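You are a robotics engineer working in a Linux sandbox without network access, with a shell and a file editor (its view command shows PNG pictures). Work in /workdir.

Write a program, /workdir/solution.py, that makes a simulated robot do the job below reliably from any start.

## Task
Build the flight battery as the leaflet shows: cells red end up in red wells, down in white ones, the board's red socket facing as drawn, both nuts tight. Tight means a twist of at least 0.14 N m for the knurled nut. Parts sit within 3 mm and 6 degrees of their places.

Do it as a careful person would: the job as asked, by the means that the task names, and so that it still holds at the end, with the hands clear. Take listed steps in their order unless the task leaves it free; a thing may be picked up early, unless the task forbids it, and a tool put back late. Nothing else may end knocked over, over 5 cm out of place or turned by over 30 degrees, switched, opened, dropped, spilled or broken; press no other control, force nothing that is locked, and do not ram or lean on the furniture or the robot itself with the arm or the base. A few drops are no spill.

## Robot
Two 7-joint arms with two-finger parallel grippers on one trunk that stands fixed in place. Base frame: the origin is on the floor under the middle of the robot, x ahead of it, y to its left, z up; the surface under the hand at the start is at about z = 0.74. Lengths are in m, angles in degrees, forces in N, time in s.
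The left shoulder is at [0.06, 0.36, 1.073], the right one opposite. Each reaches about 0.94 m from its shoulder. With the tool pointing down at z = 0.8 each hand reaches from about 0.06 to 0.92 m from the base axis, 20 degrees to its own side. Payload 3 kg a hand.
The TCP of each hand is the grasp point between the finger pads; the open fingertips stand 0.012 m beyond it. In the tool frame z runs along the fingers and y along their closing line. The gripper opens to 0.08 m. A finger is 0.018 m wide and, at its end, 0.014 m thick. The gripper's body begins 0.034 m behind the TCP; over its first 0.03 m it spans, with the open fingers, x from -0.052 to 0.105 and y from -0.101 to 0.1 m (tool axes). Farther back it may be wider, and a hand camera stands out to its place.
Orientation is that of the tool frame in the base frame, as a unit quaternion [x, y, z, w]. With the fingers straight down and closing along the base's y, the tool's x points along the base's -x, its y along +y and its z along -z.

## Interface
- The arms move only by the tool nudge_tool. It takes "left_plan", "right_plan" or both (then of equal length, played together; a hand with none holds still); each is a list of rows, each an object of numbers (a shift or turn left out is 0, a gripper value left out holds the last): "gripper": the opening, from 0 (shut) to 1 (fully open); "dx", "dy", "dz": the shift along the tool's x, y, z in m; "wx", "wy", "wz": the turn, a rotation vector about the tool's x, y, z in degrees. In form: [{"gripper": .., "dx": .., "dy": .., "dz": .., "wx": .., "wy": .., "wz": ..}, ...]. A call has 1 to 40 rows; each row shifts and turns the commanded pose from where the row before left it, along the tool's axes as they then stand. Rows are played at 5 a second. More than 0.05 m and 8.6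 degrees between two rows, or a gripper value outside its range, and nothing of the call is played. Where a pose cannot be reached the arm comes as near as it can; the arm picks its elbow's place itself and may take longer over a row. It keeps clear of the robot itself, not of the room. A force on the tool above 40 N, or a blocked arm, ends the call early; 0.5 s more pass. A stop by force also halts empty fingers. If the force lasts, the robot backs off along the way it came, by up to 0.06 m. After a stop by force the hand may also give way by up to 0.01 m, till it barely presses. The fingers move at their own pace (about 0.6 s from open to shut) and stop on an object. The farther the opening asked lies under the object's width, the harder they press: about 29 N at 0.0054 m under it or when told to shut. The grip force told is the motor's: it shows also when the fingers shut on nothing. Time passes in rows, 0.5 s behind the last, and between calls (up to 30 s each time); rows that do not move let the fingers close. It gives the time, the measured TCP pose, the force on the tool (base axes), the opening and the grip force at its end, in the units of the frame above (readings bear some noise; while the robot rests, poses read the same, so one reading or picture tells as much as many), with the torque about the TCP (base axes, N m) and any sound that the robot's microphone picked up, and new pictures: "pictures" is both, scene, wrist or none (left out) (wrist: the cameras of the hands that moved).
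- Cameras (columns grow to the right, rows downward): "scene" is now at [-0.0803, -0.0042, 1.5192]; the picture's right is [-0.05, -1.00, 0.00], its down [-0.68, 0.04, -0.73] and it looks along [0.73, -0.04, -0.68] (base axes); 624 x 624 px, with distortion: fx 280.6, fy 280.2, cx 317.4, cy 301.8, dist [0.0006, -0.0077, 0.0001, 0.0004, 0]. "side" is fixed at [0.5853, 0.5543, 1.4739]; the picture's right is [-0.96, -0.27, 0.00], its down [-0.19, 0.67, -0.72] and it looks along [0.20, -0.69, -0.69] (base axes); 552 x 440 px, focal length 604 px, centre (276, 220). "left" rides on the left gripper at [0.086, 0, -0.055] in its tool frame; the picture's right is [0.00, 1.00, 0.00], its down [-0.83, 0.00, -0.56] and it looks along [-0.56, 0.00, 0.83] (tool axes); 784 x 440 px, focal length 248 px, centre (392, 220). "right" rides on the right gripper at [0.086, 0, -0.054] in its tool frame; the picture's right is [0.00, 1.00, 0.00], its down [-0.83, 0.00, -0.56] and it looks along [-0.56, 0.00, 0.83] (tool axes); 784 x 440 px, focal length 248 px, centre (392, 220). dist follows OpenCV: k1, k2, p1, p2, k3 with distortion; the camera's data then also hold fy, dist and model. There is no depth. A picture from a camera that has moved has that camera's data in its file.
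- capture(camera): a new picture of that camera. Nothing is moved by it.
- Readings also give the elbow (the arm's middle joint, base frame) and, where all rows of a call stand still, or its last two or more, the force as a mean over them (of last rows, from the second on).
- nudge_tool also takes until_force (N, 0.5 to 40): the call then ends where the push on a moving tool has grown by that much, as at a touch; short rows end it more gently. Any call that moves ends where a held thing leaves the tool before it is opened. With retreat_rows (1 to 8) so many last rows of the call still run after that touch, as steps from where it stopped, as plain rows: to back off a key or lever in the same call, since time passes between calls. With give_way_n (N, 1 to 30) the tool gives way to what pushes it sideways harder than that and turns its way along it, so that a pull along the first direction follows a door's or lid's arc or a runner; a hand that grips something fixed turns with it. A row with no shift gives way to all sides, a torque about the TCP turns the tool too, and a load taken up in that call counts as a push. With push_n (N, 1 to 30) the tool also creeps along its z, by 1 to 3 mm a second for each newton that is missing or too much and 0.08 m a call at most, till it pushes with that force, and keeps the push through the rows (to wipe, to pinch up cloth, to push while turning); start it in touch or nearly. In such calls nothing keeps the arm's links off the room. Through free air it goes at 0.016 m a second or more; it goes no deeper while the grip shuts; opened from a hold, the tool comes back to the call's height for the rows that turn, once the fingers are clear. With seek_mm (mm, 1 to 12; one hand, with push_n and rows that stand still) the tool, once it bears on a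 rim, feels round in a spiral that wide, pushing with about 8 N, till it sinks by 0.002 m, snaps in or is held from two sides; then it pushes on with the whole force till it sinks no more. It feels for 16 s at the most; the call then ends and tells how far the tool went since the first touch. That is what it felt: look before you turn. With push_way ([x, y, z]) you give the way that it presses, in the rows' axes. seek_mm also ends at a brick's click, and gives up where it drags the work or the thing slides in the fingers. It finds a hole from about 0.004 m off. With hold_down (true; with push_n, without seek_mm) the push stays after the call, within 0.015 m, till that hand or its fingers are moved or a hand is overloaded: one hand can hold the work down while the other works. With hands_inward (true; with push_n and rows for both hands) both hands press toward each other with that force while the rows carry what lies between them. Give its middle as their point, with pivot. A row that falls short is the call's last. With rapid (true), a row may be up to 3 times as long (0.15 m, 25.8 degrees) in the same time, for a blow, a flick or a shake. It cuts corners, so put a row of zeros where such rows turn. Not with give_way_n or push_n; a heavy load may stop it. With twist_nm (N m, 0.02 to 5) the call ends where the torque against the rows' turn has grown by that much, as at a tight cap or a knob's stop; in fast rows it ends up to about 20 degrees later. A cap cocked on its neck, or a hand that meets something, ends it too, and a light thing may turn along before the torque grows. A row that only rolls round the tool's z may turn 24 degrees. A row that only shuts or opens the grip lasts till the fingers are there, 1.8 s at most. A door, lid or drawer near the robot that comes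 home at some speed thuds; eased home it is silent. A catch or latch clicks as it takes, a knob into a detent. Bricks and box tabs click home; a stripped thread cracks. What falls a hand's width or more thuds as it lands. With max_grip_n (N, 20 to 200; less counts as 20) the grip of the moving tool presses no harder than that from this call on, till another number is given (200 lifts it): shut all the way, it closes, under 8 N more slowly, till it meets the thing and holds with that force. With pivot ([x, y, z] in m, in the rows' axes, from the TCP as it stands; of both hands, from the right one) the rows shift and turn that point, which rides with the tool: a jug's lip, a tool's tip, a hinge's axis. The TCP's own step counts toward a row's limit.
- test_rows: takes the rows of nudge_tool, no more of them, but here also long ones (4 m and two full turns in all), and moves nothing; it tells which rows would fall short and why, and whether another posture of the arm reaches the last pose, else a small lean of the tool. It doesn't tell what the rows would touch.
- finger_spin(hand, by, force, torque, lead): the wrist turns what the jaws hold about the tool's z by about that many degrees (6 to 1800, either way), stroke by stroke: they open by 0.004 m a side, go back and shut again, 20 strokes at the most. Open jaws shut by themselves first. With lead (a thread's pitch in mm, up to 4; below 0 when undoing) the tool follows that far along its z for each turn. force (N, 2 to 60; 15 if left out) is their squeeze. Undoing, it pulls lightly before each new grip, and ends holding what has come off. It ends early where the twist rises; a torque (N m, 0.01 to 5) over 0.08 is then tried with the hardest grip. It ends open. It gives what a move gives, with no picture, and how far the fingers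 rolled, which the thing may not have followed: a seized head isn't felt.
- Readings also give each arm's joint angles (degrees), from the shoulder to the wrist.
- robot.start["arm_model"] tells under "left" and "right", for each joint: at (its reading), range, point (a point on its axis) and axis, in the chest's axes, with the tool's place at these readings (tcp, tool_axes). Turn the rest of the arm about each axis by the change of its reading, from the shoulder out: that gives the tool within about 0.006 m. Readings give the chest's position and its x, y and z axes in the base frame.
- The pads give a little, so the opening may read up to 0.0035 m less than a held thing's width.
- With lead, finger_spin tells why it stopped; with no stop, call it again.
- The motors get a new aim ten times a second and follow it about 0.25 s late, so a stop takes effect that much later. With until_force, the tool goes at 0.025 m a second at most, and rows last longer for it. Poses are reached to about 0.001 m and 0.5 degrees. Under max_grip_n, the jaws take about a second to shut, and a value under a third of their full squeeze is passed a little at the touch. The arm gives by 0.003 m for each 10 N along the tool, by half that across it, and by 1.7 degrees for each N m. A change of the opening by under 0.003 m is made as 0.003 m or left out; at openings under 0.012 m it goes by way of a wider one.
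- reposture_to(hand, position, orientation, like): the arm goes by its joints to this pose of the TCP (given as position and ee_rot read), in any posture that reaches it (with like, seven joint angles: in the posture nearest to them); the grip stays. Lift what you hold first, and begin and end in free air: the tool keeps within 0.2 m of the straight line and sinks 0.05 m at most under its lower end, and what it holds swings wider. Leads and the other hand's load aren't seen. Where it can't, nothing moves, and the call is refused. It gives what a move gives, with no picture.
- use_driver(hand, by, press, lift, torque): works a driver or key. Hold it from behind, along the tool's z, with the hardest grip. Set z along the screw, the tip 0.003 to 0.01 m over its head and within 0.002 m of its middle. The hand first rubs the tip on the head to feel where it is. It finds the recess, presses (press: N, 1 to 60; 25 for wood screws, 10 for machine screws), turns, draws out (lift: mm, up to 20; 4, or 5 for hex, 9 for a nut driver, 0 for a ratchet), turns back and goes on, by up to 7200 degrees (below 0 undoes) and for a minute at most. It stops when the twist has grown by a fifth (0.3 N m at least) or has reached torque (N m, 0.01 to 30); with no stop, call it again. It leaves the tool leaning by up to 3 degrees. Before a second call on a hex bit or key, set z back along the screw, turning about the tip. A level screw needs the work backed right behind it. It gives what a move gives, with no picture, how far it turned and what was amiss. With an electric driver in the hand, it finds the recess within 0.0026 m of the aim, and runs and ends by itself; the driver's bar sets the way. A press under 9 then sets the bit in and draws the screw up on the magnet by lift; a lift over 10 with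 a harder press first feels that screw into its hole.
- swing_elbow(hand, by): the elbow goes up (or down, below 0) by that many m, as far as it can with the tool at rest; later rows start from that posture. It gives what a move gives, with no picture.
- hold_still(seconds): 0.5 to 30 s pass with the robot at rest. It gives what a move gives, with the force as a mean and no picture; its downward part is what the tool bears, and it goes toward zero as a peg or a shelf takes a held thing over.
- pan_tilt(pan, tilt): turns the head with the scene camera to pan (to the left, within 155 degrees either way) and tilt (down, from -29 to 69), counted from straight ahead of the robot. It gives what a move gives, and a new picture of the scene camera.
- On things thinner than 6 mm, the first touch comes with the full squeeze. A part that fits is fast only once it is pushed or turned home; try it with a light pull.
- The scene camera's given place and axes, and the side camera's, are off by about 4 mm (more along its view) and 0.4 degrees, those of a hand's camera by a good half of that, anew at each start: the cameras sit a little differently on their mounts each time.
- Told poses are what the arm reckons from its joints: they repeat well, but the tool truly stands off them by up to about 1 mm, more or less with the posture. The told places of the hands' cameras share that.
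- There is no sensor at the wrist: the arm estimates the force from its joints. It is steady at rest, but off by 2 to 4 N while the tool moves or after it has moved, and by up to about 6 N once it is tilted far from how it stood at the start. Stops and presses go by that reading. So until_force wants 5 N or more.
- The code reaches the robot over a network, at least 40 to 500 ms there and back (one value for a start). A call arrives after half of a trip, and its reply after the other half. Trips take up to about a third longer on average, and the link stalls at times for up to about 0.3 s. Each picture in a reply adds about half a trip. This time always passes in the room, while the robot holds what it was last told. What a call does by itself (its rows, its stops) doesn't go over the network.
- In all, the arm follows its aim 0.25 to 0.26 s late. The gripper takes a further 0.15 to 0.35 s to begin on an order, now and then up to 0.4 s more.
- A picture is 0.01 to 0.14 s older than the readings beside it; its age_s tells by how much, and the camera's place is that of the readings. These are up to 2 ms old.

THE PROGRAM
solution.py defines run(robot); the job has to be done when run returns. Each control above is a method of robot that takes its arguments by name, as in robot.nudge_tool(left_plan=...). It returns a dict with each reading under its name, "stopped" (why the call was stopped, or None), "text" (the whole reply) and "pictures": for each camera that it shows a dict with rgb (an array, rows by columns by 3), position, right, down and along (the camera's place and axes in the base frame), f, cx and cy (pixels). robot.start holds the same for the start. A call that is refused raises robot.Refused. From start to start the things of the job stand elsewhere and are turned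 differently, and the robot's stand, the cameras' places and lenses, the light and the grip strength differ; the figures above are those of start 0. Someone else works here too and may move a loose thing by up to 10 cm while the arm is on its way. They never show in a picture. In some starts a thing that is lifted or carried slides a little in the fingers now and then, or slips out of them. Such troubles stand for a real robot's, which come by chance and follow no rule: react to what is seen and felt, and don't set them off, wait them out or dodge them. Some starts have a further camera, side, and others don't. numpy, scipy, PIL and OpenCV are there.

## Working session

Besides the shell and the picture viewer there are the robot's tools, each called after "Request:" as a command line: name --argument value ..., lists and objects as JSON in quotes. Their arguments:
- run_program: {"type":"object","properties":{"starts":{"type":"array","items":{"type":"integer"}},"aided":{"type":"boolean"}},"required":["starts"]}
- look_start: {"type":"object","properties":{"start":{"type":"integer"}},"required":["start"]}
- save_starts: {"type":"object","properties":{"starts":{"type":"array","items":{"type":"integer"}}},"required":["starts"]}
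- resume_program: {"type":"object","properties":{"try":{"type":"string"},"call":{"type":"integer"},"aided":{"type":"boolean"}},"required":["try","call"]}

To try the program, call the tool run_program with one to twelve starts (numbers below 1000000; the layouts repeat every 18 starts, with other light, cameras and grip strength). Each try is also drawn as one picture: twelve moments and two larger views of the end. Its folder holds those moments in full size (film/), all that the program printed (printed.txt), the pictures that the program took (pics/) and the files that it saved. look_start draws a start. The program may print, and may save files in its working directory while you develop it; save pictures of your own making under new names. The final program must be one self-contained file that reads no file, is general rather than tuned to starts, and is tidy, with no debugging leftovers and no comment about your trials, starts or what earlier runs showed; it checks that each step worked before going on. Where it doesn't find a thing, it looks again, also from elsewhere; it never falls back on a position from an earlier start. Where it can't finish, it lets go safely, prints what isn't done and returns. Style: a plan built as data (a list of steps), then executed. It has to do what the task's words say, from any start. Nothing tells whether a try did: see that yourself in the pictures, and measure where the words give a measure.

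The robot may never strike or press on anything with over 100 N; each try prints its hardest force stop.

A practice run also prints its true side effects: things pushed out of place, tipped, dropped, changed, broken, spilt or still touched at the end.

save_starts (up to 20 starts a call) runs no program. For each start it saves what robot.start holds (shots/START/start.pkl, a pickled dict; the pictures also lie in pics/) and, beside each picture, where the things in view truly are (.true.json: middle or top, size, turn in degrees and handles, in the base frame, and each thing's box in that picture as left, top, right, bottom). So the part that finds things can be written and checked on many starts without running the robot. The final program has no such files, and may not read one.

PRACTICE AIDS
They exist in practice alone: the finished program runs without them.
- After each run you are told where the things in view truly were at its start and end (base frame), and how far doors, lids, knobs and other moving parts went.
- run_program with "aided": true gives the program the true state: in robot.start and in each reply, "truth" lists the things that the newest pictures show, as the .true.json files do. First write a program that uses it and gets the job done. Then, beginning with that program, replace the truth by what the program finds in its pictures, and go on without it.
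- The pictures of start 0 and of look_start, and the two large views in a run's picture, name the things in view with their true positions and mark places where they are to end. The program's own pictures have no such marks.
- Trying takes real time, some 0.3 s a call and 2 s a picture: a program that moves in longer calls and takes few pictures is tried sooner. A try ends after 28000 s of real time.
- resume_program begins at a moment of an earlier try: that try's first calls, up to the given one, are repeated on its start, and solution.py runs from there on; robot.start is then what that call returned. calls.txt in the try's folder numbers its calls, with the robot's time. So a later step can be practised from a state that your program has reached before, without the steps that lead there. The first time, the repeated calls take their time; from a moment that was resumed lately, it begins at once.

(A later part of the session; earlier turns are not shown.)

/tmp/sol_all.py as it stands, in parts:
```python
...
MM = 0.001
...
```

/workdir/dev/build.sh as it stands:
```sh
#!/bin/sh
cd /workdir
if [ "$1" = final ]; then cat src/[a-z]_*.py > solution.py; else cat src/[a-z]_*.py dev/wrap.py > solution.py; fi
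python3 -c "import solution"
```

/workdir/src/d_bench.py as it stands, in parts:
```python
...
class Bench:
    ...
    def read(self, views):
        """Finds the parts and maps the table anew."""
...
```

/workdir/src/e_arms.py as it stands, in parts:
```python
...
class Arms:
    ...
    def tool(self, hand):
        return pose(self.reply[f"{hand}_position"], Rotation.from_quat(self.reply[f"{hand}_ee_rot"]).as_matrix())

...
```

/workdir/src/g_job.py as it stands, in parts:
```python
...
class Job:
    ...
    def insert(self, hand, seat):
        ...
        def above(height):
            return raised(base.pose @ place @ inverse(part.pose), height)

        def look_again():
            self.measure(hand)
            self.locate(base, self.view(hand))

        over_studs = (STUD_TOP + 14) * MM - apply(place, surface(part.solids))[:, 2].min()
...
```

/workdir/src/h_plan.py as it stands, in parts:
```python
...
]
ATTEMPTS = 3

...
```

```bash
cd /workdir; python3 - <<'EOF'
import re
p='src/g_job.py'; s=open(p).read()
s=s.replace("""            look_again()
            if self.arms.tool(hand)[2, 3] - above(0)[2, 3] < 0.0015:
                return place
""","""            if self.arms.tool(hand)[2, 3] - above(0)[2, 3] < max(0.0015, seat.entry * MM / 4):
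                return place
            look_again()
""")
open(p,'w').write(s)
p='src/h_plan.py'; s=open(p).read()
s=s.replace("ATTEMPTS = 3","ATTEMPTS = 4")
open(p,'w').write(s)
EOF
dev/build.sh
```

```text
(no output)
```

Request:
run_program --starts '[1,2,3,4]' --aided true

```text
start 1: the program ran to its end; ended at 887 s after 372 calls; force stops 0; side effects: none; picture: runs/019_start1/film.png
truly, at the start (base frame, m): pack base middle [0.584, -0.148, 0.78], turned -87.0 degrees; flight cell middle [0.592, 0.131, 0.772], turned -107.0 degrees; flight cell middle [0.727, 0.078, 0.776], turned -35.0 degrees; flight cell middle [0.765, 0.123, 0.776], turned 15.0 degrees; flight cell middle [0.769, 0.081, 0.776], turned 65.0 degrees; flight cell middle [0.807, 0.127, 0.776], turned 115.0 degrees; flight cell middle [0.81, 0.085, 0.776], turned 165.0 degrees; cell spacer middle [0.817, -0.363, 0.746], turned -118.0 degrees; contact board middle [0.754, -0.176, 0.748], turned -100.0 degrees; knurled nut middle [0.673, -0.404, 0.746], turned -98.0 degrees; knurled nut middle [0.651, -0.14, 0.746], turned -93.0 degrees; receiver middle [0.72, -0.525, 0.767], turned -90.0 degrees; cell holder middle [0.767, 0.102, 0.748], turned -85.0 degrees; card holder middle [0.72, -0.525, 0.747], turned -90.0 degrees
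truly, at the end (base frame, m): pack base middle [0.628, 0.002, 0.78], turned -97.0 degrees; flight cell middle [0.613, 0.028, 0.777], turned -129.0 degrees; flight cell middle [0.61, 0.004, 0.777], turned -58.0 degrees; flight cell middle [0.607, -0.02, 0.777], turned -40.0 degrees; flight cell middle [0.645, 0.0, 0.777], turned -2.0 degrees; flight cell middle [0.648, 0.024, 0.777], turned 76.0 degrees; flight cell middle [0.642, -0.024, 0.777], turned -103.0 degrees; cell spacer middle [0.627, 0.002, 0.806], turned -97.0 degrees; contact board middle [0.628, 0.002, 0.82], turned -97.0 degrees; knurled nut middle [0.633, 0.05, 0.82], turned 139.0 degrees; knurled nut middle [0.622, -0.046, 0.82], turned -46.0 degrees; receiver middle [0.72, -0.525, 0.767], turned -90.0 degrees; card holder middle [0.72, -0.525, 0.747], turned -90.0 degrees
372 The flight battery is built.

start 2: the program ran to its end; ended at 777 s after 309 calls; force stops 0; side effects: none; picture: runs/019_start2/film.png
truly, at the start (base frame, m): pack base middle [0.631, -0.037, 0.78], turned 138.0 degrees; flight cell middle [0.752, 0.135, 0.776], turned -69.0 degrees; flight cell middle [0.767, 0.095, 0.776], turned -19.0 degrees; flight cell middle [0.791, 0.15, 0.776], turned 31.0 degrees; flight cell middle [0.806, 0.111, 0.776], turned 81.0 degrees; flight cell middle [0.83, 0.165, 0.776], turned 131.0 degrees; flight cell middle [0.846, 0.126, 0.776], turned -179.0 degrees; cell spacer middle [0.797, -0.016, 0.746], turned -96.0 degrees; contact board middle [0.737, -0.311, 0.748], turned 10.0 degrees; knurled nut middle [0.631, -0.238, 0.746], turned -96.0 degrees; knurled nut middle [0.579, -0.236, 0.746], turned -33.0 degrees; cell holder middle [0.799, 0.13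, 0.748], turned -69.0 degrees; receiver middle [0.72, -0.525, 0.767], turned -90.0 degrees; card holder middle [0.72, -0.525, 0.747], turned -90.0 degrees
truly, at the end (base frame, m): pack base middle [0.632, -0.001, 0.78], turned 88.0 degrees; flight cell middle [0.649, -0.026, 0.778], turned -127.0 degrees; flight cell middle [0.65, -0.002, 0.777], turned -51.0 degrees; flight cell middle [0.651, 0.022, 0.777], turned -34.0 degrees; flight cell middle [0.615, 0.0, 0.777], turned 4.0 degrees; flight cell middle [0.614, -0.024, 0.777], turned 82.0 degrees; flight cell middle [0.615, 0.024, 0.777], turned -93.0 degrees; cell spacer middle [0.632, -0.001, 0.806], turned -92.0 degrees; contact board middle [0.632, -0.002, 0.82], turned 88.0 degrees; knurled nut middle [0.634, 0.047, 0.821], turned 106.0 degrees; knurled nut middle [0.63, -0.049, 0.819], turned 176.0 degrees; receiver middle [0.72, -0.525, 0.767], turned -90.0 degrees; cell holder middle [0.799, 0.13, 0.748], turned -69.0 degrees; card holder middle [0.72, -0.525, 0.747], turned -90.0 degrees
67 cell red end down in the well at (-24, 17.5): the cell has shifted in the left hand
302 tighten nut 2: the base is not where it was
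309 tighten nut 2: the base is nowhere to be seen
 not carry_out(job, step):
           ~~~~~~~~~^^^^^^^^^^^
  File "solution.py", line 1443, in carry_out
    return _carry(job,step)
  File "solution.py", line 1369, in carry_out
    job.recover()
    ~~~~~~~~~~~^^
  File "solution.py", line 1330, in recover
    self.park(hand)
    ~~~~~~~~~^^^^^^
  File "solution.py", line 1058, in park
    self.travel(hand, goal)
    ~~~~~~~~~~~^^^^^^^^^^^^
  File "solution.py", line 1048, in travel
    way = route(hand, self.arms.tool(hand), goal, width, self.held[hand], self.bench.obstacles(self.bench.things()))
                                                                                               ~~~~~~~~~~~~~~~~~^^
  File "solution.py", line 595, in things
    + [(part.solids, self.base.pose @ part.pose) for part in self.built if part is not but])
                     ^^^^^^^^^^^^^^
AttributeError: 'NoneType' object has no attribute 'pose'

start 3: the program ran to its end; ended at 326 s after 133 calls; force stops 0; side effects: none; picture: runs/019_start3/film.png
truly, at the start (base frame, m): pack base middle [0.787, -0.146, 0.78], turned 11.0 degrees; flight cell middle [0.559, 0.038, 0.772], turned 50.0 degrees; flight cell middle [0.744, 0.13, 0.776], turned -53.0 degrees; flight cell middle [0.795, 0.162, 0.776], turned -3.0 degrees; flight cell middle [0.785, 0.121, 0.776], turned 47.0 degrees; flight cell middle [0.835, 0.152, 0.776], turned 97.0 degrees; flight cell middle [0.826, 0.111, 0.776], turned 147.0 degrees; cell spacer middle [0.813, -0.314, 0.746], turned 125.0 degrees; contact board middle [0.734, 0.022, 0.748], turned -169.0 degrees; knurled nut middle [0.617, -0.195, 0.746], turned -105.0 degrees; knurled nut middle [0.66, -0.261, 0.746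], turned 164.0 degrees; cell holder middle [0.79, 0.141, 0.748], turned -103.0 degrees
truly, at the end (base frame, m): pack base middle [0.63, 0.134, 0.78], turned 90.0 degrees; flight cell middle [0.648, 0.11, 0.777], turned 51.0 degrees; flight cell middle [0.648, 0.134, 0.777], turned -82.0 degrees; flight cell middle [0.648, 0.158, 0.777], turned -33.0 degrees; flight cell middle [0.613, 0.134, 0.777], turned 2.0 degrees; flight cell middle [0.621, -0.024, 0.749], turned 32.0 degrees; flight cell middle [0.613, 0.11, 0.777], turned -86.0 degrees; cell spacer middle [0.813, -0.314, 0.746], turned 125.0 degrees; contact board middle [0.734, 0.022, 0.748], turned -169.0 degrees; knurled nut middle [0.617, -0.195, 0.746], turned -105.0 degrees; knurled nut middle [0.66, -0.261, 0.746], turned 164.0 degrees; cell holder middle [0.79, 0.141, 0.748], turned -103.0 degrees; flight battery leaflet middle [1.015, -0.089, 0.873], turned -90.0 degrees
10 set up the base: the base slipped out of the right hand
76 cell red end down in the well at (-24, 17.5): the cell slipped out of the left hand
102 cell red end down in the well at (24, 17.5): no cell can be taken
106 cell red end down in the well at (24, 17.5): no cell can be taken
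118 cell red end down in the well at (24, 17.5): the cell has shifted in the left hand
133 cell red end down in the well at (24, 17.5): the cell slipped out of the right hand
133 Not done: cell red end down in the well at (24, 17.5); spacer; board; nut 1 on its stud; run nut 1 down; nut 2 on its stud; run nut 2 down; tighten nut 1; tighten nut 2; hands clear

start 4: the program ran to its end; ended at 675 s after 295 calls; force stops 0; side effects: none; picture: runs/019_start4/film.png
truly, at the start (base frame, m): pack base middle [0.644, 0.171, 0.78], turned 28.0 degrees; flight cell middle [0.667, 0.013, 0.776], turned -107.0 degrees; flight cell middle [0.655, -0.027, 0.776], turned -57.0 degrees; flight cell middle [0.707, 0.001, 0.776], turned -7.0 degrees; flight cell middle [0.695, -0.039, 0.776], turned 43.0 degrees; flight cell middle [0.747, -0.011, 0.776], turned 93.0 degrees; flight cell middle [0.735, -0.051, 0.776], turned 143.0 degrees; cell spacer middle [0.725, -0.194, 0.746], turned -104.0 degrees; contact board middle [0.681, -0.38, 0.748], turned 21.0 degrees; knurled nut middle [0.627, -0.193, 0.746], turned -16.0 degrees; knurled nut middle [0.619, -0.288, 0.746], turned -63.0 degrees
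truly, at the end (base frame, m): pack base middle [0.584, 0.0, 0.78], turned 87.0 degrees; flight cell middle [0.568, 0.025, 0.777], turned 115.0 degrees; flight cell middle [0.602, -0.001, 0.777], turned -16.0 degrees; flight cell middle [0.567, 0.001, 0.777], turned -40.0 degrees; flight cell middle [0.603, 0.023, 0.777], turned 98.0 degrees; flight cell middle [0.566, -0.023, 0.777], turned 103.0 degrees; flight cell middle [0.601, -0.025, 0.777], turned -159.0 degrees; cell spacer middle [0.585, 0.0, 0.806], turned -93.0 degrees; contact board middle [0.585, -0.001, 0.82], turned 87.0 degrees; knurled nut middle [0.582, -0.048, 0.82], turned -179.0 degrees; knurled nut middle [0.587, 0.048, 0.82], turned -179.0 degrees; receiver middle [0.72, -0.525, 0.767], turned -90.0 degrees; card holder middle [0.72, -0.525, 0.747], turned -90.0 degrees
295 The flight battery is built.
```

```bash
cd /workdir; cat runs/019_start3/notes.txt | cut -c1-220
```

```text
   0 STEP find the parts t 0.0 real 0
   3 STEP set up the base t 7.1 real 14
   6   locate base q0.81 n227 [ 788.5 -145.5  740. ] y10.9 t[-0. -0.] moved [-0.5  0.2  0.1] ERR [1.5 0.5] foot 0.0 yaw 11.0 tilt 0
   8    guarded r free off [0.1 0.1 0.2] F [-0.7, 0.2, 0.0]
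   9  pick right base yaw 15 pitch 0 w 4.3 N 24.0
  10 PRINT set up the base: the base slipped out of the right hand
  14  survey missing [] ba0(745 -78 0.88) ce1(560 38 0.90) ce2(746 130 0.77) ce1(797 162 0.76) ce1(787 121 0.70) ce1(829 113 0.68) ce2(838 152 0.61) sp4(815 -314 0.70) bo5(737 24 0.58) nu6(618 -196 1.00) nu6(660 -261 1.0
  17   locate base q0.82 n233 [745.3 -78.2 740.2] y17.6 t[-0. -0.] moved [ 0.2 -0.4  0.2] ERR [1.3 0.8] foot 0.2 yaw 18.0 tilt 0
  19    guarded r free off [-0.9  0.8  0.9] F [0.5, 0.1, 1.8]
  20  pick right base yaw 15 pitch 0 w 4.3 N 24.1
  22    guarded r stop off [0.8 0.  6. ] F [0.4, -0.3, 0.5]
  25   locate base q0.93 n284 [631.2 134.5 740. ] y89.9 t[0. 0.] moved [ 0.4 -0.4  0.1] ERR [0.2 1.5] foot -0.0 yaw 90.0 tilt 0
  25 STEP cell red end up in the well at (-24, -17.5) t 65.5 real 50
  28   locate cell q0.94 n113 [558.5  37.  771.6] y0.0 t[-0.  0.] moved [-1.3 -1.  -0.9] ERR [-0.5 -1. ] foot -0.9 yaw 50.0 tilt 0
  30    guarded l free off [-0.6  0.  -0.4] F [1.1, -0.2, -1.6]
  31  pick left cell yaw 270 pitch 0 w 17.8 N 23.5
  32   measure l cell q0.88 n74 [-1.  -0.  25.8] moved [-0.9  0.   0.6] [ 0.3 -0.4 -0. ] z 864.6 ERR [-0.7 -1.5] foot -1.9 yaw 50.0 tilt 0
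  32   locate base q0.99 n315 [630.4 133.2 740. ] y90.3 t[-0. -0.] moved [-0.8 -1.2  0. ] ERR [-0.6  0.2] foot 0.0 yaw 90.0 tilt 0
  34    guarded l free off [ 0.4 -1.2  0.5] F [1.9, 1.4, -1.0]
  34   measure l cell q0.89 n76 [-0.8 -0.  25.9] moved [ 0.2 -0.   0.1] [0.7 0.1 0. ] z 800.9 ERR [-0.4 -1.8] foot -1.6 yaw 50.0 tilt 1
  34   locate base q0.90 n266 [630.5 133.3 740.3] y90.2 t[ 0. -0.] moved [0.1 0.1 0.2] ERR [-0.5  0.3] foot 0.3 yaw 90.0 tilt 0
  35    guarded l free off [-0.5 -0.4  1.6] F [2.5, 0.9, 1.3]
  37   locate base q0.94 n279 [630.  133.7 740.2] y90.2 t[ 0. -0.] moved [-0.5  0.4 -0. ] ERR [ 0.  -0.3] foot 0.2 yaw 90.0 tilt 0
  37 STEP cell red end up in the well at (24, -17.5) t 94.5 real 68
  39   locate cell q0.83 n101 [795.3 160.1 774.4] y-0.0 t[-0. -0.] moved [-1.2 -1.6  0.5] ERR [ 0.3 -1.9] foot -2.1 yaw -3.0 tilt 0
  41    guarded l free off [ 0.   0.3 -1.1] F [1.1, 1.6, -1.4]
  42  pick left cell yaw 300 pitch 0 w 17.5 N 23.7
  43   measure l cell q0.87 n75 [ 0.5 -0.2 24.4] moved [ 0.8 -0.3 -1.1] [0.3 0.6 0. ] z 868.1 ERR [ 0.4 -1. ] foot -0.4 yaw -33.0 tilt 1
  43   locate base q0.96 n272 [630.4 133.2 739.9] y90.3 t[-0. -0.] moved [ 0.4 -0.5 -0.3] ERR [ 0.4 -0.8] foot -0.1 yaw 90.0 tilt 0
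  45    guarded l free off [ 0.6  0.6 -0.3] F [0.7, 0.8, 0.3]
  45   measure l cell q0.87 n75 [ 0.3 -0.2 24.7] moved [-0.2 -0.   0.4] [ 0.5  0.2 -0. ] z 799.8 ERR [-0.5 -1.4] foot -0.7 yaw -33.0 tilt 1
  45   locate base q0.80 n153 [630. 133. 740.] y90.2 t[-0.  0.] moved [-0.4 -0.2  0.1] ERR [ 0. -1.] foot -0.0 yaw 90.0 tilt 0
  46    guarded l free off [0.8 0.3 2.2] F [1.0, -0.4, 2.4]
  48   locate base q0.94 n217 [630.  133.3 740. ] y90.2 t[-0.  0.] moved [-0.   0.3  0. ] ERR [-0.  -0.7] foot 0.0 yaw 90.0 tilt 0
  48 STEP cell red end up in the well at (0, 17.5) t 116.5 real 84
  50   locate cell q0.80 n96 [786.3 119.3 774.3] y-0.0 t[0. 0.] moved [-1.1 -2.1 -0.3] ERR [ 1.3 -1.7] foot -2.2 yaw 47.0 tilt 0
  52    guarded l free off [-0.6 -0.1 -1.2] F [1.6, 2.9, -0.9]
  53  pick left cell yaw 315 pitch 0 w 17.8 N 24.1
  54   measure l cell q0.86 n73 [ 0.9  0.1 22.9] moved [ 1.4  0.1 -1.7] [-0.2 -0.8 -0. ] z 868.9 ERR [-0.1 -0.7] foot -0.6 yaw 2.0 tilt 0
  54   locate base q0.93 n226 [630.1 133.7 739.9] y90.3 t[-0.  0.] moved [ 0.1  0.4 -0.1] ERR [ 0.1 -0.3] foot -0.1 yaw 90.0 tilt 0
  56    guarded l free off [0.5 0.6 0.4] F [1.6, 1.1, -1.1]
  56   measure l cell q0.87 n74 [ 0.2  0.  24. ] moved [-0.7 -0.   1.1] [1.  1.1 0. ] z 799.7 ERR [ 0.  -1.4] foot -1.8 yaw 2.0 tilt 1
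  56   locate base q0.94 n173 [630.1 133.8 740. ] y90.2 t[-0. -0.] moved [0.  0.1 0.1] ERR [ 0.1 -0.2] foot 0.0 yaw 90.0 tilt 0
  57    guarded l free off [ 0.1 -0.5  1.9] F [-0.8, 0.4, 3.0]
  59   locate base q0.97 n181 [630.5 133.7 740. ] y90.3 t[-0.  0.] moved [ 0.4 -0.1 -0. ] ERR [ 0.5 -0.3] foot 0.0 yaw 90.0 tilt 0
  59 STEP cell red end down in the well at (0, -17.5) t 140.0 real 99
  61   locate cell q0.81 n96 [744.2 129.1 774.9] y0.0 t[-0. -0.] moved [-1.7 -0.7  0.7] ERR [ 0.2 -0.9] foot -1.6 yaw -53.0 tilt 180
  63    guarded l free off [0.2 0.6 0.5] F [2.2, 1.6, -1.0]
  64  pick left cell yaw 300 pitch 0 w 17.5 N 24.2
  65   measure l cell q0.65 n56 [ 0.3  0.  24.5] moved [ 0.6 -0.1 -1.7] [-1.3  1.1  0. ] z 868.4 ERR [ 0.3 -0.5] foot -0.1 yaw -82.0 tilt 180
  65   locate base q0.95 n214 [630.2 133.4 739.9] y90.3 t[-0.  0.] moved [-0.3 -0.3 -0.1] ERR [ 0.2 -0.6] foot -0.1 yaw 90.0 tilt 0
  67    guarded l free off [ 0.5  0.  -0.3] F [1.0, 0.9, 1.2]
  67   measure l cell q0.64 n25 [ 0.5 -0.1 24.1] moved [ 0.2 -0.2 -0.4] [-0.9 -0.  -0. ] z 800.5 ERR [-0.9 -0.2] foot 1.0 yaw -83.0 tilt 178
  67   locate base q0.86 n160 [630.  133.4 740.2] y90.2 t[-0.  0.] moved [-0.1  0.   0.2] ERR [ 0.  -0.6] foot 0.2 yaw 90.0 tilt 0
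  68    guarded l stop off [ 0.7 -0.5  4. ] F [1.1, 1.6, 0.9]
  70   locate base q0.94 n177 [630.1 133.6 740.1] y90.2 t[-0. -0.] moved [ 0.1  0.1 -0.1] ERR [ 0.1 -0.4] foot 0.1 yaw 90.0 tilt 0
  70 STEP cell red end down in the well at (-24, 17.5) t 161.7 real 114
  72   locate cell q0.74 n88 [836.1 150.3 775. ] y-0.0 t[-0. -0.] moved [-2.  -1.7  0.4] ERR [ 1.1 -1.7] foot -1.5 yaw 97.0 tilt 180
  74    guarded l free off [ 0.3 -0.3  0. ] F [0.0, 1.1, -1.9]
  75  pick left cell yaw 285 pitch -8 w 17.5 N 23.8
  76 PRINT cell red end down in the well at (-24, 17.5): the cell slipped out of the left hand
  80  survey missing [] ba0(631 134 0.67) ce1(829 114 0.77) ce3(753 103 0.71) sp4(815 -314 0.71) bo5(736 23 0.60) nu6(618 -195 1.00) nu6(660 -260 1.00)
  83   locate cell q0.81 n97 [826.7 109.5 774.7] y-0.0 t[-0. -0.] moved [-2.1 -4.1  0.6] ERR [ 0.7 -1.5] foot -1.8 yaw 147.0 tilt 0
  85    guarded l free off [-0.6  0.3 -1.3] F [1.0, 2.5, -2.0]
  86  pick left cell yaw 315 pitch -16 w 17.5 N 23.7
  87   measure l cell q0.91 n81 [ 6.5 -0.3 24.2] moved [ 0.2 -0.1 -1.4] [-0.4 -0.6 -0. ] z 951.6 ERR [ 1.2 -0.2] foot -21.9 yaw -180.0 tilt 90
  90    guarded r free off [-0.8  0.6 -0.1] F [1.3, 1.3, -0.3]
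  95   measure r cell q0.74 n65 [-0.   0.1 25.1] moved [0.4 0.2 0.2] [ 1.   1.3 -0. ] z 866.3 ERR [-0.3 -0.3] foot 0.8 yaw -87.0 tilt 179
  95   locate base q0.91 n154 [630.5 134.7 740. ] y90.1 t[ 0. -0.] moved [-0.4  0.8  0. ] ERR [0.5 0.7] foot -0.0 yaw 90.0 tilt 0
  97    guarded r free off [-0.2 -0.1 -1.4] F [0.7, -1.2, 1.5]
  97   measure r cell q0.66 n58 [ 1.  -0.  24.5] moved [ 1.  -0.2 -0.6] [0.1 0.  0. ] z 799.7 ERR [ 0.  -0.4] foot 1.2 yaw -87.0 tilt 179
  97   locate base q0.81 n101 [630.5 135.1 740.1] y90.0 t[0. 0.] moved [-0.   0.4  0.1] ERR [0.5 1.1] foot 0.1 yaw 90.0 tilt 0
  98    guarded r stop off [ 0.1  0.  19.5] F [0.7, -0.6, 1.3]
  98   measure r cell q0.63 n48 [ 0.9  0.1 24.3] moved [-0.2  0.2 -0.2] [ 0.4  0.2 -0. ] z 794.1 ERR [-0.2  0.2] foot 1.6 yaw -86.0 tilt 178
  98   locate base q0.81 n98 [630.3 135.3 740.2] y90.1 t[0. 0.] moved [-0.2  0.1  0.1] ERR [0.3 1.3] foot 0.2 yaw 90.0 tilt 0
  99    guarded r free off [-0.8  0.2  1. ] F [0.7, 0.5, 0.9]
  99   measure r cell q0.66 n58 [ 1.6  0.1 24.4] moved [ 0.7 -0.   0.1] [-0.6 -1.   0. ] z 801.6 ERR [ 0.1 -1. ] foot 1.1 yaw -86.0 tilt 178
  99   locate base q0.82 n102 [630.3 135.1 740.1] y90.0 t[0. 0.] moved [ 0.1 -0.1 -0.1] ERR [0.3 1.1] foot 0.1 yaw 90.0 tilt 0
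 100    guarded r stop off [ 0.5 -0.9  4.4] F [0.2, -0.6, 1.0]
 102   locate base q0.86 n125 [630.3 135.  740. ] y90.1 t[0. 0.] moved [-0.1 -0.1 -0.1] ERR [0.3 1. ] foot 0.0 yaw 90.0 tilt 0
 102 STEP cell red end down in the well at (24, 17.5) t 238.1 real 163
 102 PRINT cell red end down in the well at (24, 17.5): no cell can be taken
 106  survey missing [] ba0(631 134 0.60) ce3(753 104 0.71) sp4(815 -315 0.70) bo5(736 24 0.58) nu6(618 -195 1.00) nu6(660 -261 1.00)
 106 PRINT cell red end down in the well at (24, 17.5): no cell can be taken
 111  survey missing [] ba0(631 134 0.61) ce3(751 106 0.74) sp4(815 -314 0.72) bo5(736 24 0.55) nu6(618 -195 1.00) nu6(660 -262 1.00)
 114   locate cell q0.61 n73 [750.3 107.2 752.8] y39.3 t[41.4 39.6] moved [-0.9  1.4 -1.7] ERR [2.3 2.2] foot -16.7 yaw 159.0 tilt 76
 116    guarded l free off [0.5 0.6 0.3] F [1.5, 1.0, -2.0]
 117  pick left cell yaw 0 pitch 8 w 17.3 N 23.8
 118   measure l cell q0.26 n20 [-20.9  -0.    4.4] moved [0. 0. 0.] [0. 0. 0.] z 951.1 ERR [-0.2 -2.4] foot -16.4 yaw 25.0 tilt 76
 118 PRINT cell red end down in the well at (24, 17.5): the cell has shifted in the left hand
 120    guarded l stop off [-0.2  0.2  9.5] F [0.4, 0.1, 0.1]
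 126  survey missing [] ba0(631 134 0.63) ce3(616 -17 0.77) sp4(815 -315 0.69) bo5(736 22 0.59) nu6(618 -195 1.00) nu6(660 -261 1.00)
 129   locate cell q0.93 n112 [615.  -13.6 747.6] y-60.0 t[ 28.6 -49.6] moved [-0.7  3.6  3.7] ERR [-0.   0.4] foot -21.9 yaw 30.0 tilt 90
 131    guarded r free off [ 0.9  0.5 -0.4] F [0.4, -0.4, 2.8]
 132  pick right cell yaw 180 pitch 0 w 17.0 N 23.8
 133 PRINT cell red end down in the well at (24, 17.5): the cell slipped out of the right hand
 133 PRINT Not done: cell red end down in the well at (24, 17.5); spacer; board; nut 1 on its stud; run nut 1 down; nut 2 on its stud; run nut 2 down; tighten nut 1; tighten nut 2; hands clear
```

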